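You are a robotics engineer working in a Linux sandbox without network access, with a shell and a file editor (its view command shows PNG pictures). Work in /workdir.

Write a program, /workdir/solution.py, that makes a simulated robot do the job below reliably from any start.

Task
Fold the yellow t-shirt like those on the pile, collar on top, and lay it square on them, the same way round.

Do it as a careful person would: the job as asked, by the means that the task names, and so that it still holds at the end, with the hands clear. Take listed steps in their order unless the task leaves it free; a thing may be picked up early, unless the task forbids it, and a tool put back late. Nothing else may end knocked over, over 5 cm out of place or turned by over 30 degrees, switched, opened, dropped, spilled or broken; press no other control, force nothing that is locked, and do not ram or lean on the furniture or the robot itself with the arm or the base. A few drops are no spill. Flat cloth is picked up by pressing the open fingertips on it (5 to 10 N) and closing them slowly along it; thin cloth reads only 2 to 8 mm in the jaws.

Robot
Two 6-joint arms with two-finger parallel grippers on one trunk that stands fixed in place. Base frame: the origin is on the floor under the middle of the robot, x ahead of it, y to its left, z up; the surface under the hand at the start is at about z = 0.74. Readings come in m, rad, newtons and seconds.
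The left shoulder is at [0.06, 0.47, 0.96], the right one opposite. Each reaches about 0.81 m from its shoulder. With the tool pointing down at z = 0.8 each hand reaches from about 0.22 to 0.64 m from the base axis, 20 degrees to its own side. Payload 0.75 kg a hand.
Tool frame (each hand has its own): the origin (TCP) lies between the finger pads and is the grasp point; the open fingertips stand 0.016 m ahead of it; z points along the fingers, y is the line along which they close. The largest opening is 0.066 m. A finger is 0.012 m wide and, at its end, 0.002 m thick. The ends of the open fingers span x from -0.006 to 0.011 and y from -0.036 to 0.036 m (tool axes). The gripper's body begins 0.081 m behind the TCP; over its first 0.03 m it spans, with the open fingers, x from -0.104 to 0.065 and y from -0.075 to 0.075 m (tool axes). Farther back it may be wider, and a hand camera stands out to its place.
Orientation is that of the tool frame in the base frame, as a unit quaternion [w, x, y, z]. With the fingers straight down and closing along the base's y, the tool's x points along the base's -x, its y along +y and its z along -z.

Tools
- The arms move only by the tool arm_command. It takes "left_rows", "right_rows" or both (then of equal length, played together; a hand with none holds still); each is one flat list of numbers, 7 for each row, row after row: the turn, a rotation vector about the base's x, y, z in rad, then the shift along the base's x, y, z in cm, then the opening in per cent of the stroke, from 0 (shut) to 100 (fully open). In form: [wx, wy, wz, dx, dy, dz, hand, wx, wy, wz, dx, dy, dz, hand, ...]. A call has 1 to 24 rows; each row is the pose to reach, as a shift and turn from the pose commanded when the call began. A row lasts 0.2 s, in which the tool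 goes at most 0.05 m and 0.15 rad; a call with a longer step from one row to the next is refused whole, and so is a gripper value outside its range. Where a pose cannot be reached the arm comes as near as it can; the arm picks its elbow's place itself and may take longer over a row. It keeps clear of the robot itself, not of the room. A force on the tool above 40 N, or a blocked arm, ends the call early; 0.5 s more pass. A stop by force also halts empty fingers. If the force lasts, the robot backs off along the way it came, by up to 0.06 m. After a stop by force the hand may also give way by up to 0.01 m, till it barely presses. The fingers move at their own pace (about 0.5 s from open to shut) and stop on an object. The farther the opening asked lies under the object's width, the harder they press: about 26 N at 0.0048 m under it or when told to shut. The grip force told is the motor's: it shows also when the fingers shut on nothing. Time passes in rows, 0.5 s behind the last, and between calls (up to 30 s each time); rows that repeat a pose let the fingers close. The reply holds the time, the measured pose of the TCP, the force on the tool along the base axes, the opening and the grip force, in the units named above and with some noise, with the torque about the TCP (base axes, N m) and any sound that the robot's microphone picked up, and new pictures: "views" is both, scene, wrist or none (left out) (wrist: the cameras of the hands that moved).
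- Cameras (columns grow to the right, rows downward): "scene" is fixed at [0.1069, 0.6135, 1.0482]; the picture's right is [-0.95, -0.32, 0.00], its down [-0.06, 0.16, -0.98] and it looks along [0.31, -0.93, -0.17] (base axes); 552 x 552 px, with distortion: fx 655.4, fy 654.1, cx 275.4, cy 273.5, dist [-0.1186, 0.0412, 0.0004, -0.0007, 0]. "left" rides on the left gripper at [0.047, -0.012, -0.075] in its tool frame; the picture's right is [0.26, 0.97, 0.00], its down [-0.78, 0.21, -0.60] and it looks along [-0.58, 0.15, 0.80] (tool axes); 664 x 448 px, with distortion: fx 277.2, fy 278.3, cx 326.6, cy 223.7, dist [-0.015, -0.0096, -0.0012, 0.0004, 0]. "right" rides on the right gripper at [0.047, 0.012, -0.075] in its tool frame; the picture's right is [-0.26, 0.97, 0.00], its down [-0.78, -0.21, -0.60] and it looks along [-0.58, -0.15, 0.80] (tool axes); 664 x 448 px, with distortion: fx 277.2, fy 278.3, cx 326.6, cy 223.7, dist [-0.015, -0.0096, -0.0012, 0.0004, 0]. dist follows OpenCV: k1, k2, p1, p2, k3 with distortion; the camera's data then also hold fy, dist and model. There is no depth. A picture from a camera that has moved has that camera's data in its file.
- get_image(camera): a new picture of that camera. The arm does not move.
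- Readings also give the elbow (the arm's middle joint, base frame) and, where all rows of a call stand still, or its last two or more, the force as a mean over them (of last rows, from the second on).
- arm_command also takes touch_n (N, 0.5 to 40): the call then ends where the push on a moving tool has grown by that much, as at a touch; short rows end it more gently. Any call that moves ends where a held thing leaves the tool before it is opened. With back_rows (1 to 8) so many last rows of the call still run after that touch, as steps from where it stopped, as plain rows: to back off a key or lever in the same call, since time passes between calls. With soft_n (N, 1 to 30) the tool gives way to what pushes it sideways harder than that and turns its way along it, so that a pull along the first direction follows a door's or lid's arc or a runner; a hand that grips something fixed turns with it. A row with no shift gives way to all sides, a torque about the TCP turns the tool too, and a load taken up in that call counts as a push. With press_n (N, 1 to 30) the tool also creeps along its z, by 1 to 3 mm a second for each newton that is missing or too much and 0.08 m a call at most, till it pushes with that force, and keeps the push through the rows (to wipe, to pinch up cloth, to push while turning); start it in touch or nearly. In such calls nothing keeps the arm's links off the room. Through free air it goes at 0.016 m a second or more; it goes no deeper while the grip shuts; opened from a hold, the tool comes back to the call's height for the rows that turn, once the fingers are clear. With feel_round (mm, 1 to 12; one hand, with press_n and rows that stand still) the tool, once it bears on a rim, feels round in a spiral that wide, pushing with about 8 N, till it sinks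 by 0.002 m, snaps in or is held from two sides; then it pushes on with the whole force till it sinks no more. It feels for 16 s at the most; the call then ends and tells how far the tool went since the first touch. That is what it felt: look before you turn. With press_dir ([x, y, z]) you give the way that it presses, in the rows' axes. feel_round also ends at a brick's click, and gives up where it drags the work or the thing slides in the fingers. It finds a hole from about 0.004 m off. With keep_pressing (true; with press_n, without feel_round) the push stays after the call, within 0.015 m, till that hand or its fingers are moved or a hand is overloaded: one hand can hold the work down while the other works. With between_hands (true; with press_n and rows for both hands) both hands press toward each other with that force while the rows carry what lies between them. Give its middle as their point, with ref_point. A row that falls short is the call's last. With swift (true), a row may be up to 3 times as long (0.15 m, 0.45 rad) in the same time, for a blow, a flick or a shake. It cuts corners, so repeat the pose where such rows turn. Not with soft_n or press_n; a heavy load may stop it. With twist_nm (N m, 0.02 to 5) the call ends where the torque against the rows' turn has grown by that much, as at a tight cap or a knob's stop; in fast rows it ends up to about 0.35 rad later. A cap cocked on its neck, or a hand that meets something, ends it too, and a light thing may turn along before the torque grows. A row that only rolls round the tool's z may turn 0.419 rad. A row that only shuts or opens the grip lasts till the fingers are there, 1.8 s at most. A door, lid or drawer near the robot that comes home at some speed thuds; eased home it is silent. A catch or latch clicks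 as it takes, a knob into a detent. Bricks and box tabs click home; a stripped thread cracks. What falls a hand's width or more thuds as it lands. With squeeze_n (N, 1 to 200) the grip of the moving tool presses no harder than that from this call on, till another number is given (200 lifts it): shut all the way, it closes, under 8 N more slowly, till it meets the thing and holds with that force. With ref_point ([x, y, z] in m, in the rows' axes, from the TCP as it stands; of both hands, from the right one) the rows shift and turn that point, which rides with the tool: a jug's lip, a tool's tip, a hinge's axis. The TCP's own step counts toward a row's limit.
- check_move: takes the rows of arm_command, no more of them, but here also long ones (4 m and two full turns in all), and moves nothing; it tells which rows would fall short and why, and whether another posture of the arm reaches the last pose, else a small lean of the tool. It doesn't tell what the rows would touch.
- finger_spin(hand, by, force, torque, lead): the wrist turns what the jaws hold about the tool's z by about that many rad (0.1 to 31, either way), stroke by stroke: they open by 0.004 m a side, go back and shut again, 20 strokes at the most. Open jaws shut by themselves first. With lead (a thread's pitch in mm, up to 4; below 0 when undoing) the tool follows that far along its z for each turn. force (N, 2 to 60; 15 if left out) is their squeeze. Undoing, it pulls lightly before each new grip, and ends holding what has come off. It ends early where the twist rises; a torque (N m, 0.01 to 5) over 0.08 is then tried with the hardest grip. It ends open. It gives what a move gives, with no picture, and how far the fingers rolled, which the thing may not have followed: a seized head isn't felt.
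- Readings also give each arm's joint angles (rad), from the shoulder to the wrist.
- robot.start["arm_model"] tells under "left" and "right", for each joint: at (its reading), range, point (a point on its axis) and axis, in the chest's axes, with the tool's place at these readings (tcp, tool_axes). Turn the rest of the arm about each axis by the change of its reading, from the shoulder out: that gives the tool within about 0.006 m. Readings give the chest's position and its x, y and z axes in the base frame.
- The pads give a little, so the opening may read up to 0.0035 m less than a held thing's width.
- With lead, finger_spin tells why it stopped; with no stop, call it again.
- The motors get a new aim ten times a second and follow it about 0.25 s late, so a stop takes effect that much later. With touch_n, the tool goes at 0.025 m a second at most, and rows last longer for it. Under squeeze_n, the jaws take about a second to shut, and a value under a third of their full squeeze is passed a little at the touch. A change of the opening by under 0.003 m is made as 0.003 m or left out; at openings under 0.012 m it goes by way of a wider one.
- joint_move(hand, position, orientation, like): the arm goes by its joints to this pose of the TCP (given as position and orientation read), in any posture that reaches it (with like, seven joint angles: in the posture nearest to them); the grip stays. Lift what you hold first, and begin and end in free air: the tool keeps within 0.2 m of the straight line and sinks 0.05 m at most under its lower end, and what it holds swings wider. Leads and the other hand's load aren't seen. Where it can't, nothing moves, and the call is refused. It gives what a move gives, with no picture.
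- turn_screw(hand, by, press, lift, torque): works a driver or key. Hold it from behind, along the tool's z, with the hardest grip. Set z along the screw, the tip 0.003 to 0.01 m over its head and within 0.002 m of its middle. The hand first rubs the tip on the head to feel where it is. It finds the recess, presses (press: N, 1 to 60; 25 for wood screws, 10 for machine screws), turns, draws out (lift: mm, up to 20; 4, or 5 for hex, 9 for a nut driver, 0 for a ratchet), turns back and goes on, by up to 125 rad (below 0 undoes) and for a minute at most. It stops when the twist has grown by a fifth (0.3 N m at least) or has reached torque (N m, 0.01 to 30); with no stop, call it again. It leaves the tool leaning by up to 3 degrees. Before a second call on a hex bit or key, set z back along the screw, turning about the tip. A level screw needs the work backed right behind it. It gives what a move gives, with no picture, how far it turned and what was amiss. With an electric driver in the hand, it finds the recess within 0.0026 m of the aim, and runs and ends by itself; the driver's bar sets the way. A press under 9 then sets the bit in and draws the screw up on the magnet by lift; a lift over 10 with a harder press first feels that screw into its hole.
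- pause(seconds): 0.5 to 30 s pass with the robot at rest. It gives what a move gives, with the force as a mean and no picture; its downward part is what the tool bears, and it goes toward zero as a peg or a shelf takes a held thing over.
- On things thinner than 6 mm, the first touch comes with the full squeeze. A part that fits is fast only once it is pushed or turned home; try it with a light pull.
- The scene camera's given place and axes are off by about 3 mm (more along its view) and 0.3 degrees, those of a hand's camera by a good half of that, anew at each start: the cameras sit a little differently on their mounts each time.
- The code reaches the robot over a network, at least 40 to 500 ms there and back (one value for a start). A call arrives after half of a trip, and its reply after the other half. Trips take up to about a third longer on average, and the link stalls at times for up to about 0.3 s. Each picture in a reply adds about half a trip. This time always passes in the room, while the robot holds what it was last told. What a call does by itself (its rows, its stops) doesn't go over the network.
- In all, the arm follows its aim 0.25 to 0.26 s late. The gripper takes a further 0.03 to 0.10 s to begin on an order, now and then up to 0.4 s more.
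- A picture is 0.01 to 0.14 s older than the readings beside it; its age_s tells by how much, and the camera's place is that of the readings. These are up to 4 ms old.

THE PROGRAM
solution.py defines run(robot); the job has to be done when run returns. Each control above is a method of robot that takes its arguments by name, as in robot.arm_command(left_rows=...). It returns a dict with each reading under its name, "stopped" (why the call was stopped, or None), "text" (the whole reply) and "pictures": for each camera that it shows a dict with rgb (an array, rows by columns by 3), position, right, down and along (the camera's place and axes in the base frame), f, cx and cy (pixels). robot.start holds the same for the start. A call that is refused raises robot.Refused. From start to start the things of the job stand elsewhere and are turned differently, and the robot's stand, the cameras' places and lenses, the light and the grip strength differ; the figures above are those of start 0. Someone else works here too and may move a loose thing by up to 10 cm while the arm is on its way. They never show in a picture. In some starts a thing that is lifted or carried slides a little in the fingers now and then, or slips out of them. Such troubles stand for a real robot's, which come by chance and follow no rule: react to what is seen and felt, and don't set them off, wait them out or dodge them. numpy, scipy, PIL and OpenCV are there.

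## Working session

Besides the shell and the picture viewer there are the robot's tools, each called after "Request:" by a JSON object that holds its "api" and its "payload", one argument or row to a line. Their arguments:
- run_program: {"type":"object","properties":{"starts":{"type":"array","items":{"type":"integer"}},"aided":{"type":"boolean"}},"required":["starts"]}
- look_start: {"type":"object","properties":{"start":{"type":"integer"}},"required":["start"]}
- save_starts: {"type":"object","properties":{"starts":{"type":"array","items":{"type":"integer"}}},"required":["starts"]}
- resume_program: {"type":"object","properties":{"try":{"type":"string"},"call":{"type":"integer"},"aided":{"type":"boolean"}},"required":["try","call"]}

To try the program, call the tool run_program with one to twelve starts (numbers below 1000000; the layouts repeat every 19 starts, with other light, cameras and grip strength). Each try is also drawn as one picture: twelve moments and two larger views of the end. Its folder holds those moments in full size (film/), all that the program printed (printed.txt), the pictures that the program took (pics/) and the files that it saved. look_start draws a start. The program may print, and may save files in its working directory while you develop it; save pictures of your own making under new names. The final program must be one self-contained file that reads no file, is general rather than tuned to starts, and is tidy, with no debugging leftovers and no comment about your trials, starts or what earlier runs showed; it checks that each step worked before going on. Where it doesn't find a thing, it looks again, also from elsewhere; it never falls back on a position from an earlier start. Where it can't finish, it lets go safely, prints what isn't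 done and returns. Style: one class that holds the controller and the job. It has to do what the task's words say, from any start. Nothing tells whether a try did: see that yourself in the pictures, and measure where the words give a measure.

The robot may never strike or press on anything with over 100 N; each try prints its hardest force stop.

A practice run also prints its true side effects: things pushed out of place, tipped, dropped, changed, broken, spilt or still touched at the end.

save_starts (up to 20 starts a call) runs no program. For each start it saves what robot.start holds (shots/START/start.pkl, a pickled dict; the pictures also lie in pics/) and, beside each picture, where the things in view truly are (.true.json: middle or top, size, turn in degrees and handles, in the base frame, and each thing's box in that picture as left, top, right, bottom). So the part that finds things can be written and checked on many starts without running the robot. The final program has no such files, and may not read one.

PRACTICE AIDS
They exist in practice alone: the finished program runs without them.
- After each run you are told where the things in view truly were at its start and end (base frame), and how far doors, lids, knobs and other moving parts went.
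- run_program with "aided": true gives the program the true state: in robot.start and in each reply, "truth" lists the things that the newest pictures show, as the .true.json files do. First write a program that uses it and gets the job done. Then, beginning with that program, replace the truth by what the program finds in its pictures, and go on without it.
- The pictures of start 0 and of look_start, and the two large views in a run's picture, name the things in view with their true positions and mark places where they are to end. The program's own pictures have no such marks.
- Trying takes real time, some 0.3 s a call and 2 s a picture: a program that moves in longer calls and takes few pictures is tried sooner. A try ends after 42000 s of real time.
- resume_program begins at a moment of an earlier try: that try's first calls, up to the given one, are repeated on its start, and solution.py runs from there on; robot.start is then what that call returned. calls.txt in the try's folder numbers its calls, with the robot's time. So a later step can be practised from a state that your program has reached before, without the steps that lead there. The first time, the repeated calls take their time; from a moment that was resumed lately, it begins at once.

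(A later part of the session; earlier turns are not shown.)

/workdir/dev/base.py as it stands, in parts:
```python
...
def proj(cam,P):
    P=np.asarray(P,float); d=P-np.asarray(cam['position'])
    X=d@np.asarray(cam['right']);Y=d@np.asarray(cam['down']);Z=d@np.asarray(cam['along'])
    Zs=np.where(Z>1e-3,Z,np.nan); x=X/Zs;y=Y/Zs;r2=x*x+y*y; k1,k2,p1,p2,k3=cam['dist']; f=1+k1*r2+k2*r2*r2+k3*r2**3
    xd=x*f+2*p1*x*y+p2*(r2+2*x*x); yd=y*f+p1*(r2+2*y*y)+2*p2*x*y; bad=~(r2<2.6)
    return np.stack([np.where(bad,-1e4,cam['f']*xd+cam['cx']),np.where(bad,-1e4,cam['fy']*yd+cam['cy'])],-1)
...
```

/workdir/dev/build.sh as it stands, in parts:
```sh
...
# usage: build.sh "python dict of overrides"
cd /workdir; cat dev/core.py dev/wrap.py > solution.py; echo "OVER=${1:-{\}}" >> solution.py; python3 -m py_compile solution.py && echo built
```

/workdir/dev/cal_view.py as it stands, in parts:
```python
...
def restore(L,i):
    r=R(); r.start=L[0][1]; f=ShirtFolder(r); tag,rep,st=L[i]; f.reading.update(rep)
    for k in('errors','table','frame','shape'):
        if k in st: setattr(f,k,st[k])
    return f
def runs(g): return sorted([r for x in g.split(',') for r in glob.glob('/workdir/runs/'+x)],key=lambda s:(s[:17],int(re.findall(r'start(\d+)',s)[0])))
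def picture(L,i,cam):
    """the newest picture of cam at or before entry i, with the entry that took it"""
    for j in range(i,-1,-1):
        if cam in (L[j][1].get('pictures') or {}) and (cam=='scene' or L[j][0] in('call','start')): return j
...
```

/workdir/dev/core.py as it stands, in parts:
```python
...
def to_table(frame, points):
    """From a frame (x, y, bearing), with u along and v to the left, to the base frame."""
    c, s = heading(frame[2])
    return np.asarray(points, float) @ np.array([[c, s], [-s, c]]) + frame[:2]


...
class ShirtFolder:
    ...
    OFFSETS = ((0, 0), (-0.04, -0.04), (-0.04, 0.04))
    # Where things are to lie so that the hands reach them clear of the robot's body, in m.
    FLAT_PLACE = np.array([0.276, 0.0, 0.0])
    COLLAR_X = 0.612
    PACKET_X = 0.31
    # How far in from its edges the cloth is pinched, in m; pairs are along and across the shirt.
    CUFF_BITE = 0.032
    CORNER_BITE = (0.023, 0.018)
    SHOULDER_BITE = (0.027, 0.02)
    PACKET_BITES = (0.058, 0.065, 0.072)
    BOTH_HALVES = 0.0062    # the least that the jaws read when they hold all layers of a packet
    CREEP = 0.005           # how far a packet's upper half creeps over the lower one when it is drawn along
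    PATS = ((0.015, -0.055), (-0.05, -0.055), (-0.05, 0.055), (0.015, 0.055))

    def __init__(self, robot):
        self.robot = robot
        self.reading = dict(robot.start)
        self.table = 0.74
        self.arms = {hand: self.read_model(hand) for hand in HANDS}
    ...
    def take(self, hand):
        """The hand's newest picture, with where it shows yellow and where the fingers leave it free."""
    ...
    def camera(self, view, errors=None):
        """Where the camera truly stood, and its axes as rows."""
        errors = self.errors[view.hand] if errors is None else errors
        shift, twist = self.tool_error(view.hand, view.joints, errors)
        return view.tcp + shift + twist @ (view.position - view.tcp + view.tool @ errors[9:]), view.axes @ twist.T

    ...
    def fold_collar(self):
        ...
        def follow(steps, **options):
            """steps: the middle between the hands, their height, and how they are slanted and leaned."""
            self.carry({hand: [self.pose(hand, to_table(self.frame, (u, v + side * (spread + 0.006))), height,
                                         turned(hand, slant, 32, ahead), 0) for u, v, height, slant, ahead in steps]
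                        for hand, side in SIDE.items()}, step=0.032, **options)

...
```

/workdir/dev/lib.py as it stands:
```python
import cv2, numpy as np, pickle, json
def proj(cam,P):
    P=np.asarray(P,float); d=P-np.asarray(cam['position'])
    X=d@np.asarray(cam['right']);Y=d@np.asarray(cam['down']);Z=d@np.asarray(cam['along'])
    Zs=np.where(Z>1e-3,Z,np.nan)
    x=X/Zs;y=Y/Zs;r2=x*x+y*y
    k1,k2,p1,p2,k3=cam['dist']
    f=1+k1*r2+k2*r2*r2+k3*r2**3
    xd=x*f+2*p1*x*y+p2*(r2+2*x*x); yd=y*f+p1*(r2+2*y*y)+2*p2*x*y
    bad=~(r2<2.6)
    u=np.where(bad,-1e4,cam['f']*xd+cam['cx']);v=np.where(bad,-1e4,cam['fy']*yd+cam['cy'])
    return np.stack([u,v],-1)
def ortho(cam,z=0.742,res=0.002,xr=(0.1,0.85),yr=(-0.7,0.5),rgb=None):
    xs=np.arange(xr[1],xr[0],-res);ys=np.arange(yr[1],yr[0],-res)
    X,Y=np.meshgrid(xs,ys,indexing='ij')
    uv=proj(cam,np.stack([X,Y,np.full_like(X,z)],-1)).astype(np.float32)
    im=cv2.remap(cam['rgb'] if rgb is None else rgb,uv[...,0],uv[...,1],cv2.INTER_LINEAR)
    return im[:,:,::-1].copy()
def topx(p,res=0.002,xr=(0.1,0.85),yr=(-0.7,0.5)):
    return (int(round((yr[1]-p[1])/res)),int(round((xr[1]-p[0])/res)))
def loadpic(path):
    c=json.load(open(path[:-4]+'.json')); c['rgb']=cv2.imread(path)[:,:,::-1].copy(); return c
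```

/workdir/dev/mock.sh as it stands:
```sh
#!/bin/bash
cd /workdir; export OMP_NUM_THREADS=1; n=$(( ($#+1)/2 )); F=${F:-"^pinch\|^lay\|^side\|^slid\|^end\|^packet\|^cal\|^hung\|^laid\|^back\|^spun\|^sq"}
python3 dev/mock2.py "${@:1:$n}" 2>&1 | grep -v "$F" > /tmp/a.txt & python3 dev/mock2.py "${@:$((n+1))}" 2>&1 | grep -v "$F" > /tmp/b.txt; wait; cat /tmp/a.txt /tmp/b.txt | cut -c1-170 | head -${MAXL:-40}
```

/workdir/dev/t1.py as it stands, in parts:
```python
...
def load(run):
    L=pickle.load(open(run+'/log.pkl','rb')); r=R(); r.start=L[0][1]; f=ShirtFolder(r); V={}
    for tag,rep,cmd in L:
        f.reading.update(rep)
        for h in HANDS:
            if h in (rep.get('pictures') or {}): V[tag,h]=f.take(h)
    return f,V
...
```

```bash
cd /workdir && export OMP_NUM_THREADS=1 && grep -h '^cal' runs/023_start*/notes.txt | cut -c1-130; cat dev/cal_view.py; python3 - <<'E'
import pickle
L=pickle.load(open('runs/023_start84/log.pkl','rb'))
print([ (t) for t in L[-1][1]['scene_truth']])
print([ (t) for t in L[0][1]['truth']])
E
```

```text
cal t=11 [0.741,0.196,-0.023,-0.052] pile [0.364,-0.437,1.72,0.221,0.181,0.035] key 0 
cal t=10 [0.741,0.196,-0.024,-0.142] pile [0.426,-0.446,25.488,0.219,0.182,0.035] key 1 
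cal t=10 [0.742,0.195,-0.023,-0.047] pile [0.389,-0.425,-8.678,0.222,0.182,0.032] key 3 {'SHOULDER_BITE': (0.027, 0.016)}
cal t=11 [0.74,0.198,-0.019,-0.318] pile [0.354,-0.459,3.006,0.222,0.18,0.035] key 4 
cal t=10 [0.741,0.196,-0.021,-0.006] pile [0.362,-0.392,-11.468,0.225,0.181,0.032] key 5 {'SHOULDER_BITE': (0.031, 0.02)}
cal t=11 [0.741,0.196,-0.023,-0.115] pile [0.336,-0.362,-0.729,0.223,0.181,0.035] key 7 {'SHOULDER_BITE': (0.031, 0.02)}
cal t=10 [0.742,0.195,-0.022,-0.096] pile [0.343,-0.436,-21.976,0.228,0.18,0.032] key 8 
cal t=10 [0.741,0.194,-0.019,-0.302] pile [0.357,-0.431,-5.342,0.222,0.183,0.032] key 11 {'SHOULDER_BITE': (0.031, 0.02)}
cal t=10 [0.742,0.197,-0.023,-0.077] pile [0.341,-0.444,24.438,0.223,0.183,0.035] key 13 {'SHOULDER_BITE': (0.031, 0.02)}
cal t=10 [0.74,0.2,-0.025,0.088] pile [0.379,-0.441,-1.245,0.221,0.181,0.035] key 15 {'SHOULDER_BITE': (0.027, 0.016)}
cal t=11 [0.741,0.198,-0.022,-0.082] pile [0.42,-0.412,-5.884,0.219,0.18,0.035] key 17 {'SHOULDER_BITE': (0.027, 0.016)}
cal t=10 [0.742,0.197,-0.02,-0.105] pile [0.399,-0.397,-0.82,0.22,0.181,0.035] key 18 {'SHOULDER_BITE': (0.027, 0.016)}
"""calibrated top views: cal_view.py runglob H tag:cam:x0,x1,y0,y1[:height] ... [/n]"""
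import sys,pickle,glob,re; sys.path.insert(0,'/workdir/dev')
from core import *
from lib import proj
class R: pass
def restore(L,i):
    r=R(); r.start=L[0][1]; f=ShirtFolder(r); tag,rep,st=L[i]; f.reading.update(rep)
    for k in('errors','table','frame','shape'):
        if k in st: setattr(f,k,st[k])
    return f
def runs(g): return sorted([r for x in g.split(',') for r in glob.glob('/workdir/runs/'+x)],key=lambda s:(s[:17],int(re.findall(r'start(\d+)',s)[0])))
def picture(L,i,cam):
    """the newest picture of cam at or before entry i, with the entry that took it"""
    for j in range(i,-1,-1):
        if cam in (L[j][1].get('pictures') or {}) and (cam=='scene' or L[j][0] in('call','start')): return j
if __name__=='__main__':
    H=int(sys.argv[2]); specs=[a for a in sys.argv[3:] if not a.startswith('/')]; per=int(([a[1:] for a in sys.argv[3:] if a.startswith('/')] or [1])[0]); rows=[]
    for r in runs(sys.argv[1]):
        L=pickle.load(open(r+'/log.pkl','rb')); row=[]
        for sp in specs:
            a=sp.split(':'); idx=[i for i,x in enumerate(L) if x[0]==a[0]]; cam=a[1]; box=a[2] if len(a)>2 else ''
            if box=='pile': p=L[idx[-1] if idx else -1][2]['pile']['frame']; box=f"{p[0]-.17},{p[0]+.17},{p[1]-.15},{p[1]+.15}"
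            if box and box[0]!='p': x0,x1,y0,y1=map(float,box.split(',')); W=int(H*(y1-y0)/(x1-x0))
            elif box: l,t,rr,b=map(int,box[1:].split(',')); W=int(H*(rr-l)/(b-t))
            else: W=H if cam=='scene' else int(H*1.48)
            im=np.zeros((H,W,3),np.uint8)
            if idx:
                j=picture(L,idx[-1],cam); c=dict(L[j][1]['pictures'][cam]); im=c['rgb']
                if box and box[0]!='p':
                    f=restore(L,j); f.errors=L[idx[-1]][2]['errors']
                    if cam!='scene': pos,ax=f.camera(f.take(cam)); c.update(position=pos,right=ax[0],down=ax[1],along=ax[2])
                    X,Y=np.meshgrid(np.linspace(x1,x0,2*H),np.linspace(y1,y0,2*W),indexing='ij')
                    uv=proj(c,np.stack([X,Y,np.full_like(X,.74+(float(a[3]) if len(a)>3 else .008))],-1)).astype(np.float32); im=cv2.remap(im,uv[...,0],uv[...,1],cv2.INTER_CUBIC)
                elif box: im=im[t:b,l:rr]
                elif cam!='scene': im=im[::-1,::-1]
                im=cv2.resize(np.ascontiguousarray(im[...,::-1]),(W,H),interpolation=cv2.INTER_AREA if im.shape[0]>H else cv2.INTER_CUBIC)
                im=np.clip(im*min(2.2,235/max(np.percentile(im[...,2],97),1)),0,255).astype(np.uint8)
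            cv2.putText(im,r.split('start')[1]+' '+a[0],(3,12),0,0.42,(255,255,255),1); row.append(im)
        rows.append(np.hstack(row))
    while len(rows)%per: rows.append(np.zeros_like(rows[0]))
    cv2.imwrite('/workdir/dev/s.png',np.vstack([np.hstack(rows[i:i+per]) for i in range(0,len(rows),per)]))
[{'name': 'yellow t-shirt', 'centre': [0.337, -0.434, 0.795], 'corners': [[0.274, -0.315, 0.791], [0.228, -0.499, 0.793], [0.407, -0.556, 0.811], [0.461, -0.376, 0.792]], 'top_z': 0.82, 'own_corners': [[0.431, -0.434, 0.796], [0.403, -0.496, 0.796], [0.326, -0.512, 0.798], [0.337, -0.438, 0.787]], 'lies_open': 0.28, 'neck': [0.439, -0.475, 0.783]}]
[{'name': 'yellow t-shirt', 'centre': [0.428, -0.022, 0.742], 'corners': [[0.543, 0.23, 0.743], [0.197, 0.144, 0.742], [0.197, -0.189, 0.742], [0.543, -0.274, 0.743]], 'top_z': 0.748, 'own_corners': [[0.197, -0.189, 0.742], [0.197, 0.144, 0.742], [0.543, 0.23, 0.743], [0.543, -0.274, 0.743]], 'lies_open': 1.0, 'neck': [0.631, -0.022, 0.742]}, {'name': 'folded yellow t-shirt', 'centre': [0.345, -0.434, 0.771], 'size': [0.189, 0.229, 0.021], 'yaw': -113.0, 'tilt': 0, 'foot_top_z': [0.761, 0.782]}, {'name': 'folded yellow t-shirt', 'centre': [0.35, -0.44, 0.75], 'size': [0.189, 0.229, 0.021], 'yaw': -116.0, 'tilt': 0, 'foot_top_z': [0.738, 0.762]}]
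```

```bash
cd /workdir && export OMP_NUM_THREADS=1 && cat > dev/over.py <<'E'
"""end view in the true pile's frame, with the pile's box (white) and +-25 mm (red); first column: the pile itself"""
import sys,pickle; sys.path.insert(0,'/workdir/dev')
from cal_view import *
S=1100; tiles=[]
def tile(L,i,pile,h,name):
    j=picture(L,i,'right'); c=dict(L[j][1]['pictures']['right']); f=restore(L,j); f.errors=L[-1][2]['errors']
    pos,ax=f.camera(f.take('right')); c.update(position=pos,right=ax[0],down=ax[1],along=ax[2])
    U,V=np.meshgrid(np.linspace(.15,-.15,int(.3*S)),np.linspace(.13,-.13,int(.26*S)),indexing='ij')
    P=to_table(pile,np.stack([U,V],-1)); uv=proj(c,np.dstack([P,np.full_like(U,h)])).astype(np.float32)
    im=cv2.remap(c['rgb'],uv[...,0],uv[...,1],cv2.INTER_CUBIC)[...,::-1]
    im=np.clip(im*min(2.2,235/max(np.percentile(im[...,2],97),1)),0,255).astype(np.uint8).copy()
    px=lambda u,v:(int((.13-v)*S),int((.15-u)*S))
    for m,col in((0,(255,255,255)),(.025,(0,0,255)),(-.025,(0,0,255))): cv2.rectangle(im,px(.1145+m,.0945+m),px(-.1145-m,-.0945-m),col,1)
    cv2.putText(im,name,(3,12),0,0.42,(255,255,255),1); return im
for n,r in enumerate(runs(sys.argv[1])):
    L=pickle.load(open(r+'/log.pkl','rb')); t=sorted([t for t in L[0][1]['truth'] if 'folded' in t['name']],key=lambda t:-t['centre'][2])[0]
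    pile=np.r_[t['centre'][:2],t['yaw']+90]
    if n<int(sys.argv[2]): tiles.append(tile(L,[i for i,x in enumerate(L) if x[0]=='spun'][-1],pile,.775,'pile'))
    tiles.append(tile(L,len(L)-1,pile,.797,r.split('start')[1]))
while len(tiles)%5: tiles.append(np.zeros_like(tiles[0]))
cv2.imwrite('/workdir/dev/s.png',np.vstack([np.hstack(tiles[i:i+5]) for i in range(0,len(tiles),5)]))
E
python3 dev/over.py '023_*' 3
```

```text
(no output)
```

View /workdir/dev/s.png

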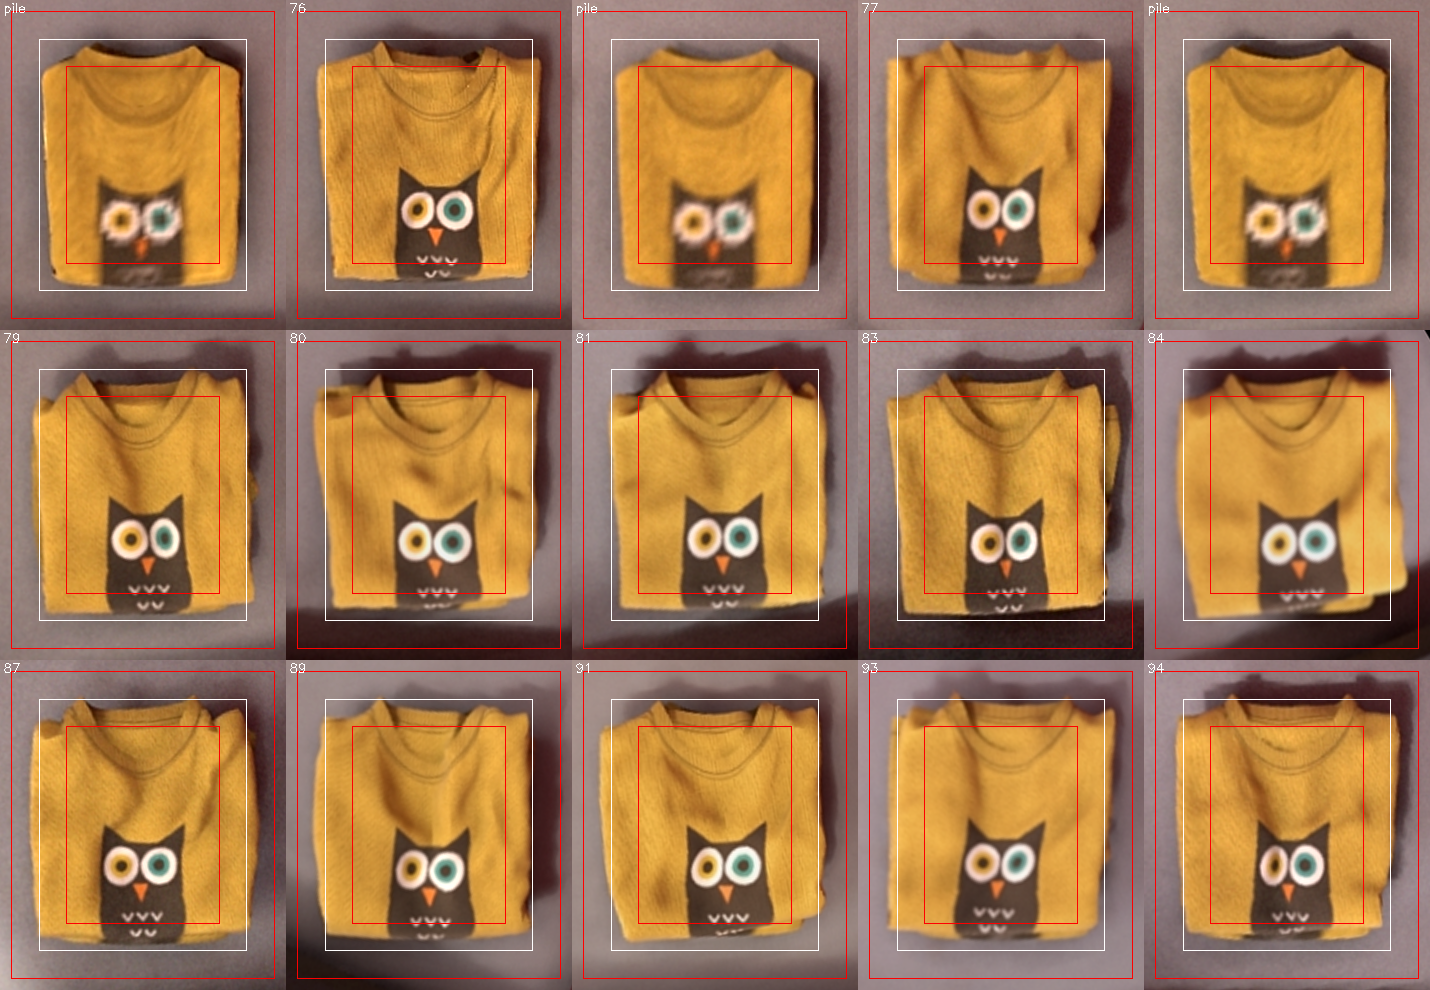

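```bash
cd /workdir && for r in 013 014 015 016 017 018 019 020 021 022; do d=$(ls -d runs/${r}_start* | head -1); echo "$r: $(ls -d runs/${r}_start* | wc -l) $(grep -h '^OVER=' $d/solution.py | cut -c1-420)"; grep -h "lines = \|second = \|fold, end" $d/solution.py | sed 's/^ */      /' | cut -c1-170; done; for d in runs/023_start*; do echo $d $(grep -E '^(side|back|packet|spun)' $d/notes.txt | sed 's/t=[0-9]*//; s/None//' | tr '\n' ' '); done
```

```text
013: 12 OVER={4:dict(peel=.25,hem_tilt=0),5:dict(fold_at=.068,fold_gap=88,fold_tilt=0,peel=.25,hem_tilt=13),6:dict(fold_at=.068,fold_gap=88,fold_tilt=0,hem_in=.012),7:dict(fold_at=.035,fold_gap=50,fold_tilt=0,hem_in=.012,hem_tilt=13),9:dict(fold_at=.035,fold_gap=50,fold_tilt=0,peel=.25,hem_bite=.022,hem_gap=50),12:dict(fold_at=.008,fold_gap=100,fold_tilt=48,hem_lift=.16),14:dict(fold_at=.008,fold_gap=100,fold_tilt=48,hem_lif
      outlines = cv2.findContours(cloth, cv2.RETR_EXTERNAL, cv2.CHAIN_APPROX_NONE)[0]
      outlines = cv2.findContours((view.yellow > 0.5).astype(np.uint8), cv2.RETR_EXTERNAL, cv2.CHAIN_APPROX_NONE)[0]
      fold, end = collar - length / 2 + 0.01, collar - P["hem_bite"] + P["hem_over"]
014: 12 OVER={0:dict(steps=['hang']),13:dict(steps=['hang'],hem_bite=.019),1:{},4:dict(drag_high=.10,edge_bite=.022,edge_gap=70),5:dict(drag_high=.065,edge_bite=.038,edge_gap=88,flip_bite=.03,flip_gap=80),6:dict(drag_high=.09,hem_bite=.019),7:dict(steps=['drag']),16:dict(steps=['drag'],drag_high=.10,edge_bite=.024,edge_gap=70,hem_bite=.025),9:dict(steps=['bring','roll'],roll_top=.10),12:dict(steps=['bring','roll'],roll_top=.
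      outlines = cv2.findContours(cloth, cv2.RETR_EXTERNAL, cv2.CHAIN_APPROX_NONE)[0]
      outlines = cv2.findContours((view.yellow > 0.5).astype(np.uint8), cv2.RETR_EXTERNAL, cv2.CHAIN_APPROX_NONE)[0]
      fold, end = collar - length / 2 + 0.01, collar - P["hem_bite"] + P["hem_over"]
015: 12 OVER={k:{**dict(steps=['spin_strip','fold_hem','drag'],hem_over=.005,hem_in=.022,hem_bite=.024),**v} for k,v in {1:dict(hem_top=.175),4:dict(hem_top=.12,spin_yaw=0),5:dict(hem_top=.08),6:dict(hem_top=.12,hem_lift=.18,spin_yaw=0),7:dict(hem_top=.08,hem_lift=.18),9:dict(hem_top=.14,hem_lift=.2,spin_yaw=0,hem_in=.03)}.items()}|{0:dict(hem_top=.12),12:dict(hem_top=.08),13:dict(hem_top=.08,hem_in=.033),14:dict(hem_top=.12
      outlines = cv2.findContours(cloth, cv2.RETR_EXTERNAL, cv2.CHAIN_APPROX_NONE)[0]
      outlines = cv2.findContours((view.yellow > 0.5).astype(np.uint8), cv2.RETR_EXTERNAL, cv2.CHAIN_APPROX_NONE)[0]
      fold, end = collar - length / 2 + 0.01, collar - P["hem_bite"] + P["hem_over"]
016: 12 OVER={1:{},4:dict(sh_dir=40,sh_mirror=40,corner_sweep=.026),6:dict(sh_dir=20,sh_mirror=20,collar_x=.622,corner_turn=90),7:dict(sh_mirror=10,edge_bite=.047,edge_gap=100),12:dict(sh_lift=.215,sh_top=.15,sh_back=.02,corner_turn=55),14:dict(sh_bite=.032,sh_gap=74,corner_end=.03),15:dict(sh_bite=.021,sh_gap=60,corner_over=.004),0:dict(corner_over=-.01,drag_high=.062,sh_over=-.01),13:dict(corner_u=.022,corner_v=.017,corner
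      outlines = cv2.findContours(cloth, cv2.RETR_EXTERNAL, cv2.CHAIN_APPROX_NONE)[0]
      outlines = cv2.findContours((view.yellow > 0.5).astype(np.uint8), cv2.RETR_EXTERNAL, cv2.CHAIN_APPROX_NONE)[0]
      fold, end = collar - length / 2 + 0.01, collar - P["hem_bite"] + P["hem_over"]
      fold, end = hem + self.packet.length / 2 - 0.01, hem + P["sh_bite"] + P["sh_over"]
017: 0 
018: 0 
019: 12 OVER={'all':dict(split=True),0:dict(high=.10,edge_roll=0),4:dict(high=.10,edge_roll=12,sh_taut=.012),7:dict(high=.10,edge_roll=12,sh_dir=20),13:dict(high=.15,edge_roll=0),1:dict(high=.125,edge_roll=0,sh_taut=.004),5:dict(high=.125,edge_roll=12,sh_bite=.021,sh_in=.018),9:dict(high=.125,edge_roll=12,sh_taut=.012,sh_dir=20),14:dict(high=.125,edge_roll=0,sh_in=.022),6:dict(high=.15,edge_roll=12,sh_bite=.021),12:dict(high
      outlines = cv2.findContours(cloth, cv2.RETR_EXTERNAL, cv2.CHAIN_APPROX_NONE)[0]
      outlines = cv2.findContours((view.yellow > 0.5).astype(np.uint8), cv2.RETR_EXTERNAL, cv2.CHAIN_APPROX_NONE)[0]
      lines = half + np.array(self.P["lines"])
      second = lines - 0.003 + np.clip((lines - 0.013 - creases) / 2, -0.005, 0.005)
      fold, end = hem + length / 2 - 0.01, hem + P["sh_bite"] + P["sh_over"]
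020: 12 OVER={'all':dict(split=True),0:dict(edge_lean=14,edge_u=.004),1:dict(edge_lean=20,edge_u=.01),4:dict(edge_lean=26,edge_u=.016),5:dict(edge_lean=14,edge_u=.016),6:dict(edge_lean=20,edge_u=.004,edge_bite=.036,edge_spare=0),7:dict(edge_lean=26,edge_u=.01,edge_bite=.036,edge_spare=0),8:dict(edge_lean=20,edge_u=.01),9:dict(edge_lean=14,edge_u=.01,edge_bite=.038,edge_spare=0),12:dict(edge_lean=20,edge_u=.016,edge_spare=0),
      outlines = cv2.findContours(cloth, cv2.RETR_EXTERNAL, cv2.CHAIN_APPROX_NONE)[0]
      outlines = cv2.findContours((view.yellow > 0.5).astype(np.uint8), cv2.RETR_EXTERNAL, cv2.CHAIN_APPROX_NONE)[0]
      lines = half + np.array(self.P["lines"])
      second = lines - 0.003 + np.clip((lines - 0.013 - creases) / 2, -0.005, 0.005)
      fold, end = hem + length / 2 - 0.01, hem + P["sh_bite"] + P["sh_over"]
021: 12 OVER={'all':dict(split=True),**{k:dict(edge_bite=.078,edge_gap=100,edge_lean=0,edge_spare=-.033,sweep=.03) for k in (2,7,11,13)},**{k:dict(edge_bite=.066,edge_gap=78,edge_lean=0,edge_spare=-.0257,sweep=.025) for k in (3,8,9,18)}}
      outlines = cv2.findContours(cloth, cv2.RETR_EXTERNAL, cv2.CHAIN_APPROX_NONE)[0]
      outlines = cv2.findContours((view.yellow > 0.5).astype(np.uint8), cv2.RETR_EXTERNAL, cv2.CHAIN_APPROX_NONE)[0]
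      lines = half + np.array(self.P["lines"])
      second = lines - 0.003 + np.clip((lines - 0.013 - creases) / 2, -0.005, 0.005)
      fold, end = hem + length / 2 - 0.01, hem + P["sh_bite"] + P["sh_over"]
022: 12 OVER={}
      outlines = cv2.findContours(cloth, cv2.RETR_EXTERNAL, cv2.CHAIN_APPROX_NONE)[0]
      outlines = cv2.findContours((view.yellow > 0.5).astype(np.uint8), cv2.RETR_EXTERNAL, cv2.CHAIN_APPROX_NONE)[0]
      lines = self.pile.width / 2 + np.array([0.008, 0.011])
      second = lines - 0.003 + np.clip((lines - 0.013 - creases) / 2, -0.005, 0.005)
      fold, end = hem + length / 2 - 0.01, hem + bite - 0.005
runs/023_start76 side1 [0.277,-0.02,2.067] [0.256,0.252,0.251,0.333,0.266] side2 [0.277,-0.02,2.067] [0.177,0.176,0.177,0.18,0.184] back [0.398,-0.004,0.369,0.425,0.177] packet [0.398,-0.003,181.692,0.212,0.198] spun [0.359,-0.171,3.974,0.208,0.191] [0.364,-0.437,1.621]
runs/023_start77 side1 [0.277,-0.021,2.189] [0.255,0.251,0.252,0.335,0.272] side2 [0.277,-0.021,2.189] [0.184,0.179,0.179,0.182,0.188] back [0.396,-0.005,1.501,0.425,0.18] packet [0.387,-0.001,184.951,0.205,0.204] spun [0.321,-0.207,17.134,0.209,0.195] [0.427,-0.446,25.31]
runs/023_start79 side1 [0.274,-0.019,1.568] [0.258,0.252,0.247,0.329,0.269] side2 [0.274,-0.019,1.568] [0.194,0.189,0.185,0.188,0.193] back [0.411,-0.006,-1.95,0.42,0.189] packet [0.407,-0.021,177.394,0.213,0.204] spun [0.425,-0.155,-10.885,0.216,0.195] [0.388,-0.425,-8.661]
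runs/023_start80 side1 [0.276,-0.02,2.554] [0.253,0.251,0.25,0.332,0.271] side2 [0.276,-0.02,2.554] [0.183,0.175,0.177,0.178,0.185] back [0.402,-0.005,0.071,0.424,0.177] packet [0.402,-0.015,179.618,0.208,0.197] spun [0.344,-0.195,3.543,0.208,0.191] [0.354,-0.459,2.942]
runs/023_start81 side1 [0.278,-0.02,2.3] [0.258,0.252,0.25,0.332,0.264] side2 [0.278,-0.02,2.3] [0.188,0.185,0.181,0.182,0.187] back [0.399,-0.004,1.296,0.422,0.183] packet [0.402,-0.011,181.031,0.21,0.195] spun [0.413,-0.131,-11.098,0.208,0.195] [0.361,-0.392,-11.472]
runs/023_start83 side1 [0.277,-0.02,2.318] [0.253,0.251,0.25,0.331,0.263] side2 [0.277,-0.02,2.318] [0.181,0.183,0.181,0.178,0.182] back [0.398,-0.002,2.614,0.423,0.182] packet [0.387,0.006,183.92,0.215,0.199] spun [0.346,-0.098,-0.792,0.214,0.197] [0.335,-0.362,-0.824]
runs/023_start84 side1 [0.275,-0.025,2.654] [0.25,0.251,0.249,0.329,0.266] side2 [0.275,-0.025,2.654] [0.177,0.177,0.177,0.18,0.185] back [0.394,-0.005,0.478,0.427,0.179] packet [0.387,-0.009,184.39,0.211,0.2] spun [0.439,-0.179,-17.421,0.206,0.189] [0.344,-0.436,-22.191]
runs/023_start87 side1 [0.276,-0.016,1.74] [0.253,0.25,0.25,0.331,0.265] side2 [0.276,-0.016,1.74] [0.196,0.188,0.185,0.184,0.188] back [0.399,-0.003,0.806,0.426,0.188] packet [0.393,0.003,182.36,0.207,0.21] spun [0.386,-0.155,-4.167,0.207,0.205] [0.357,-0.43,-5.294]
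runs/023_start89 side1 [0.278,-0.026,3.364] [0.249,0.247,0.249,0.33,0.266] side2 [0.278,-0.026,3.364] [0.18,0.175,0.179,0.18,0.186] back [0.401,-0.003,0.587,0.421,0.178] packet [0.398,-0.008,180.936,0.213,0.197] spun [0.315,-0.184,20.435,0.215,0.193] [0.341,-0.444,24.554]
runs/023_start91 side1 [0.277,-0.017,1.877] [0.258,0.254,0.252,0.331,0.269] side2 [0.277,-0.017,1.877] [0.181,0.179,0.178,0.179,0.18] back [0.397,-0.003,1.809,0.426,0.179] packet [0.397,-0.006,183.684,0.212,0.201] spun [0.384,-0.168,1.414,0.213,0.193] [0.379,-0.441,-1.283]
runs/023_start93 side1 [0.275,-0.018,1.537] [0.253,0.25,0.25,0.328,0.269] side2 [0.275,-0.018,1.537] [0.176,0.175,0.177,0.177,0.181] back [0.398,-0.005,1.202,0.428,0.176] packet [0.399,-0.007,183.506,0.213,0.2] spun [0.442,-0.142,-8.265,0.212,0.194] [0.42,-0.411,-6.015]
runs/023_start94 side1 [0.278,-0.019,2.001] [0.251,0.25,0.249,0.329,0.265] side2 [0.278,-0.019,2.001] [0.177,0.177,0.177,0.175,0.18] back [0.401,-0.005,0.442,0.421,0.177] packet [0.4,0.006,181.936,0.209,0.203] spun [0.403,-0.12,-3.502,0.206,0.193] [0.399,-0.396,-0.82]ls: cannot access 'runs/017_start*': No such file or directory
ls: cannot access 'runs/017_start*': No such file or directory
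grep: /solution.py: No such file or directory
grep: /solution.py: No such file or directory
ls: cannot access 'runs/018_start*': No such file or directory
ls: cannot access 'runs/018_start*': No such file or directory
grep: /solution.py: No such file or directory
grep: /solution.py: No such file or directory
```

```bash
cd /workdir && export OMP_NUM_THREADS=1 && python3 dev/cal_view.py '023_*' 330 side2:left:.24,.76,-.15,.13 packet:right:.26,.55,-.145,.125:.02 /3
```

```text
(no output)
```

View /workdir/dev/s.png

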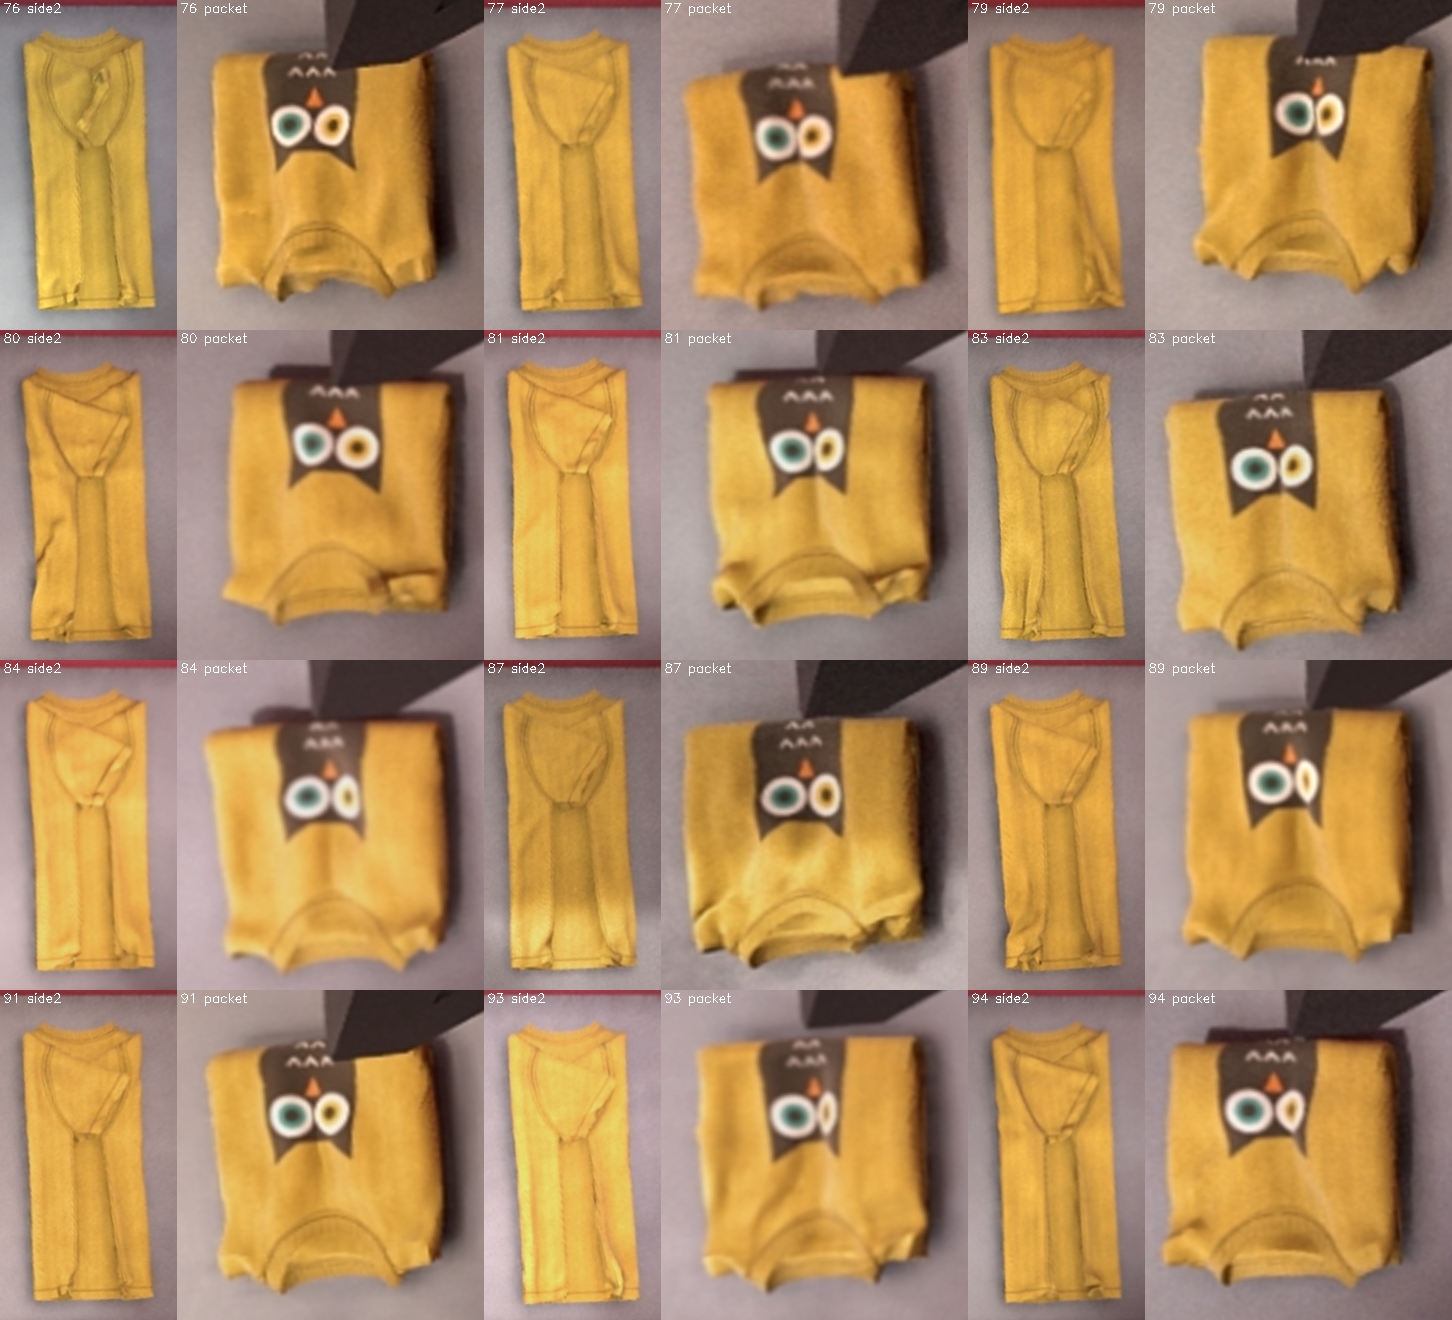

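```bash
cd /workdir && python3 - <<'E'
import re
s=open('dev/core.py').read()
s=s.replace("    SHOULDER_BITE = (0.027, 0.02)\n","    SHOULDER_BITE = (0.027, 0.016)\n")
s=s.replace("    BOTH_HALVES =","    WIDE = (0.007, 0.007)   # how much too wide the side folds are aimed, at the hem and at the sleeve\n    TAUT = 0.006            # how far each hand draws its shoulder outward\n    BOTH_HALVES =")
s=s.replace("lines = self.pile.width / 2 + np.array([0.008, 0.011])","lines = self.pile.width / 2 + np.array(self.WIDE)")
s=s.replace("(spread + 0.006)","(spread + self.TAUT)")
open('dev/core.py','w').write(s)
E
cp dev/core.py dev/core_024.py; cat dev/build.sh; dev/build.sh "{**{k:dict(WIDE=(.005,.005)) for k in (2,6,9,14)},**{k:dict(WIDE=(.007,.007),TAUT=.002) for k in (8,10,12,16)}}"; tail -1 solution.py; OMP_NUM_THREADS=1 dev/mock.sh 1 8 2>&1 | tail -8
```

```text
#!/bin/bash
# usage: build.sh "python dict of overrides"
cd /workdir; cat dev/core.py dev/wrap.py > solution.py; echo "OVER=${1:-{\}}" >> solution.py; python3 -m py_compile solution.py && echo built
built
OVER={**{k:dict(WIDE=(.005,.005)) for k in (2,6,9,14)},**{k:dict(WIDE=(.007,.007),TAUT=.002) for k in (8,10,12,16)}}
pat4 t=153 [0.015,0.055]
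start 1 time 156.5 cpu 10
The shirt lies folded on the pile.
pat t=135 [0.015,-0.055]
pat2 t=141 [-0.05,-0.055]
pat3 t=146 [-0.05,0.055]
pat4 t=152 [0.015,0.055]
start 8 time 154.6 cpu 10
```

Request:
{"api": "run_program", "payload": {
  "starts": [97,101,104,109,103,105,107,111,95,100,102,106],
  "aided": true
}}

```text
start 97: the program ran to its end; ended at 189 s after 88 calls; force stops 0; side effects: none; picture: runs/024_start97/film.png
truly, at the start (base frame, m): yellow t-shirt middle [0.428, -0.022, 0.742], its own corners (two of the hem, then the upper outer ends) [[0.197, -0.189, 0.742], [0.197, 0.144, 0.742], [0.543, 0.23, 0.743], [0.543, -0.274, 0.743]], the middle of its top edge [0.631, -0.022, 0.742], 100% lying open; folded yellow t-shirt middle [0.326, -0.366, 0.771], turned -85.0 degrees; folded yellow t-shirt middle [0.34, -0.37, 0.75], turned -88.0 degrees
truly, at the end (base frame, m): yellow t-shirt middle [0.32, -0.365, 0.794], its own corners (two of the hem, then the upper outer ends) [[0.409, -0.327, 0.792], [0.412, -0.395, 0.796], [0.3, -0.455, 0.791], [0.341, -0.4, 0.801]], the middle of its top edge [0.429, -0.357, 0.787], 27% lying open
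The shirt lies folded on the pile.

start 101: the program ran to its end; ended at 187 s after 88 calls; force stops 0; side effects: none; picture: runs/024_start101/film.png
truly, at the start (base frame, m): yellow t-shirt middle [0.428, -0.022, 0.742], its own corners (two of the hem, then the upper outer ends) [[0.197, -0.189, 0.742], [0.197, 0.144, 0.742], [0.543, 0.23, 0.743], [0.543, -0.274, 0.743]], the middle of its top edge [0.631, -0.022, 0.742], 100% lying open; folded yellow t-shirt middle [0.411, -0.396, 0.771], turned -87.0 degrees
truly, at the end (base frame, m): yellow t-shirt middle [0.406, -0.396, 0.793], its own corners (two of the hem, then the upper outer ends) [[0.493, -0.351, 0.796], [0.497, -0.412, 0.798], [0.406, -0.471, 0.799], [0.426, -0.432, 0.8]], the middle of its top edge [0.516, -0.389, 0.789], 27% lying open
The shirt lies folded on the pile.

start 104: the program ran to its end; ended at 178 s after 88 calls; force stops 0; side effects: none; picture: runs/024_start104/film.png
truly, at the start (base frame, m): yellow t-shirt middle [0.428, -0.022, 0.742], its own corners (two of the hem, then the upper outer ends) [[0.197, -0.189, 0.742], [0.197, 0.144, 0.742], [0.543, 0.23, 0.743], [0.543, -0.274, 0.743]], the middle of its top edge [0.631, -0.022, 0.742], 100% lying open; folded yellow t-shirt middle [0.42, -0.429, 0.771], turned -78.0 degrees; folded yellow t-shirt middle [0.433, -0.428, 0.75], turned -81.0 degrees
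truly, at the end (base frame, m): yellow t-shirt middle [0.416, -0.437, 0.795], its own corners (two of the hem, then the upper outer ends) [[0.494, -0.395, 0.796], [0.506, -0.444, 0.794], [0.433, -0.518, 0.789], [0.455, -0.478, 0.803]], the middle of its top edge [0.515, -0.406, 0.788], 25% lying open
The shirt lies folded on the pile.

start 109: the program ran to its end; ended at 175 s after 88 calls; force stops 0; side effects: none; picture: runs/024_start109/film.png
truly, at the start (base frame, m): yellow t-shirt middle [0.428, -0.022, 0.742], its own corners (two of the hem, then the upper outer ends) [[0.197, -0.189, 0.742], [0.197, 0.144, 0.742], [0.543, 0.23, 0.743], [0.543, -0.274, 0.743]], the middle of its top edge [0.631, -0.022, 0.742], 100% lying open; folded yellow t-shirt middle [0.382, -0.425, 0.771], turned -73.0 degrees; folded yellow t-shirt middle [0.395, -0.425, 0.75], turned -75.0 degrees
truly, at the end (base frame, m): yellow t-shirt middle [0.376, -0.429, 0.793], its own corners (two of the hem, then the upper outer ends) [[0.455, -0.372, 0.791], [0.465, -0.433, 0.797], [0.399, -0.494, 0.791], [0.355, -0.41, 0.788]], the middle of its top edge [0.484, -0.4, 0.783], 29% lying open
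The shirt lies folded on the pile.

start 103: the program ran to its end; ended at 202 s after 89 calls; force stops 0; side effects: none; picture: runs/024_start103/film.png
truly, at the start (base frame, m): yellow t-shirt middle [0.428, -0.022, 0.742], its own corners (two of the hem, then the upper outer ends) [[0.197, -0.189, 0.742], [0.197, 0.144, 0.742], [0.543, 0.23, 0.743], [0.543, -0.274, 0.743]], the middle of its top edge [0.631, -0.022, 0.742], 100% lying open; folded yellow t-shirt middle [0.345, -0.434, 0.771], turned -113.0 degrees; folded yellow t-shirt middle [0.35, -0.44, 0.75], turned -116.0 degrees
truly, at the end (base frame, m): yellow t-shirt middle [0.337, -0.432, 0.794], its own corners (two of the hem, then the upper outer ends) [[0.43, -0.425, 0.797], [0.409, -0.499, 0.798], [0.306, -0.481, 0.79], [0.33, -0.423, 0.787]], the middle of its top edge [0.432, -0.485, 0.789], 27% lying open
The shirt lies folded on the pile.

start 105: the program ran to its end; ended at 174 s after 88 calls; force stops 0; side effects: none; picture: runs/024_start105/film.png
truly, at the start (base frame, m): yellow t-shirt middle [0.428, -0.022, 0.742], its own corners (two of the hem, then the upper outer ends) [[0.197, -0.189, 0.742], [0.197, 0.144, 0.742], [0.543, 0.23, 0.743], [0.543, -0.274, 0.743]], the middle of its top edge [0.631, -0.022, 0.742], 100% lying open; folded yellow t-shirt middle [0.378, -0.439, 0.771], turned -67.0 degrees; folded yellow t-shirt middle [0.391, -0.442, 0.75], turned -70.0 degrees
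truly, at the end (base frame, m): yellow t-shirt middle [0.375, -0.446, 0.794], its own corners (two of the hem, then the upper outer ends) [[0.437, -0.371, 0.789], [0.465, -0.437, 0.793], [0.389, -0.464, 0.788], [0.394, -0.456, 0.799]], the middle of its top edge [0.47, -0.391, 0.783], 28% lying open
The shirt lies folded on the pile.

start 107: the program ran to its end; ended at 174 s after 89 calls; force stops 0; side effects: none; picture: runs/024_start107/film.png
truly, at the start (base frame, m): yellow t-shirt middle [0.428, -0.022, 0.742], its own corners (two of the hem, then the upper outer ends) [[0.197, -0.189, 0.742], [0.197, 0.144, 0.742], [0.543, 0.23, 0.743], [0.543, -0.274, 0.743]], the middle of its top edge [0.631, -0.022, 0.742], 100% lying open; folded yellow t-shirt middle [0.408, -0.432, 0.771], turned -93.0 degrees; folded yellow t-shirt middle [0.418, -0.443, 0.75], turned -95.0 degrees
truly, at the end (base frame, m): yellow t-shirt middle [0.397, -0.438, 0.794], its own corners (two of the hem, then the upper outer ends) [[0.489, -0.392, 0.791], [0.483, -0.459, 0.794], [0.403, -0.443, 0.786], [0.377, -0.41, 0.787]], the middle of its top edge [0.509, -0.439, 0.783], 27% lying open
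The shirt lies folded on the pile.

start 111: the program ran to its end; ended at 190 s after 89 calls; force stops 0; side effects: none; picture: runs/024_start111/film.png
truly, at the start (base frame, m): yellow t-shirt middle [0.428, -0.022, 0.742], its own corners (two of the hem, then the upper outer ends) [[0.197, -0.189, 0.742], [0.197, 0.144, 0.742], [0.543, 0.23, 0.743], [0.543, -0.274, 0.743]], the middle of its top edge [0.631, -0.022, 0.742], 100% lying open; folded yellow t-shirt middle [0.402, -0.404, 0.771], turned -93.0 degrees; folded yellow t-shirt middle [0.412, -0.415, 0.75], turned -95.0 degrees
truly, at the end (base frame, m): yellow t-shirt middle [0.4, -0.404, 0.795], its own corners (two of the hem, then the upper outer ends) [[0.489, -0.374, 0.795], [0.478, -0.455, 0.799], [0.381, -0.466, 0.806], [0.409, -0.419, 0.795]], the middle of its top edge [0.508, -0.419, 0.783], 27% lying open
The shirt lies folded on the pile.

start 95: the program ran to its end; ended at 218 s after 90 calls; force stops 0; side effects: none; picture: runs/024_start95/film.png
truly, at the start (base frame, m): yellow t-shirt middle [0.428, -0.022, 0.742], its own corners (two of the hem, then the upper outer ends) [[0.197, -0.189, 0.742], [0.197, 0.144, 0.742], [0.543, 0.23, 0.743], [0.543, -0.274, 0.743]], the middle of its top edge [0.631, -0.022, 0.742], 100% lying open; folded yellow t-shirt middle [0.365, -0.436, 0.771], turned -89.0 degrees; folded yellow t-shirt middle [0.376, -0.443, 0.75], turned -91.0 degrees
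truly, at the end (base frame, m): yellow t-shirt middle [0.361, -0.428, 0.794], its own corners (two of the hem, then the upper outer ends) [[0.447, -0.381, 0.791], [0.455, -0.475, 0.797], [0.338, -0.532, 0.778], [0.349, -0.387, 0.786]], the middle of its top edge [0.468, -0.439, 0.789], 29% lying open
Looking again: the cloth has slipped out of the fingers.
The shirt lies folded on the pile.

start 100: the program ran to its end; ended at 192 s after 89 calls; force stops 0; side effects: none; picture: runs/024_start100/film.png
truly, at the start (base frame, m): yellow t-shirt middle [0.428, -0.022, 0.742], its own corners (two of the hem, then the upper outer ends) [[0.197, -0.189, 0.742], [0.197, 0.144, 0.742], [0.543, 0.23, 0.743], [0.543, -0.274, 0.743]], the middle of its top edge [0.631, -0.022, 0.742], 100% lying open; folded yellow t-shirt middle [0.359, -0.391, 0.771], turned -101.0 degrees; folded yellow t-shirt middle [0.367, -0.404, 0.75], turned -104.0 degrees
truly, at the end (base frame, m): yellow t-shirt middle [0.355, -0.391, 0.795], its own corners (two of the hem, then the upper outer ends) [[0.449, -0.367, 0.793], [0.432, -0.441, 0.797], [0.327, -0.449, 0.799], [0.343, -0.338, 0.791]], the middle of its top edge [0.462, -0.416, 0.783], 28% lying open
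The shirt lies folded on the pile.

start 102: the program ran to its end; ended at 194 s after 89 calls; force stops 0; side effects: none; picture: runs/024_start102/film.png
truly, at the start (base frame, m): yellow t-shirt middle [0.428, -0.022, 0.742], its own corners (two of the hem, then the upper outer ends) [[0.197, -0.189, 0.742], [0.197, 0.144, 0.742], [0.543, 0.23, 0.743], [0.543, -0.274, 0.743]], the middle of its top edge [0.631, -0.022, 0.742], 100% lying open; folded yellow t-shirt middle [0.338, -0.36, 0.771], turned -90.0 degrees; folded yellow t-shirt middle [0.349, -0.369, 0.75], turned -93.0 degrees
truly, at the end (base frame, m): yellow t-shirt middle [0.333, -0.363, 0.794], its own corners (two of the hem, then the upper outer ends) [[0.412, -0.323, 0.797], [0.423, -0.393, 0.796], [0.318, -0.407, 0.791], [0.336, -0.388, 0.801]], the middle of its top edge [0.44, -0.375, 0.788], 26% lying open
The shirt lies folded on the pile.

start 106: the program ran to its end; ended at 171 s after 89 calls; force stops 0; side effects: none; picture: runs/024_start106/film.png
truly, at the start (base frame, m): yellow t-shirt middle [0.428, -0.022, 0.742], its own corners (two of the hem, then the upper outer ends) [[0.197, -0.189, 0.742], [0.197, 0.144, 0.742], [0.543, 0.23, 0.743], [0.543, -0.274, 0.743]], the middle of its top edge [0.631, -0.022, 0.742], 100% lying open; folded yellow t-shirt middle [0.36, -0.429, 0.771], turned -96.0 degrees; folded yellow t-shirt middle [0.37, -0.443, 0.75], turned -98.0 degrees
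truly, at the end (base frame, m): yellow t-shirt middle [0.355, -0.428, 0.795], its own corners (two of the hem, then the upper outer ends) [[0.459, -0.389, 0.787], [0.443, -0.478, 0.791], [0.333, -0.505, 0.801], [0.379, -0.431, 0.787]], the middle of its top edge [0.46, -0.447, 0.787], 26% lying open
The shirt lies folded on the pile.
```

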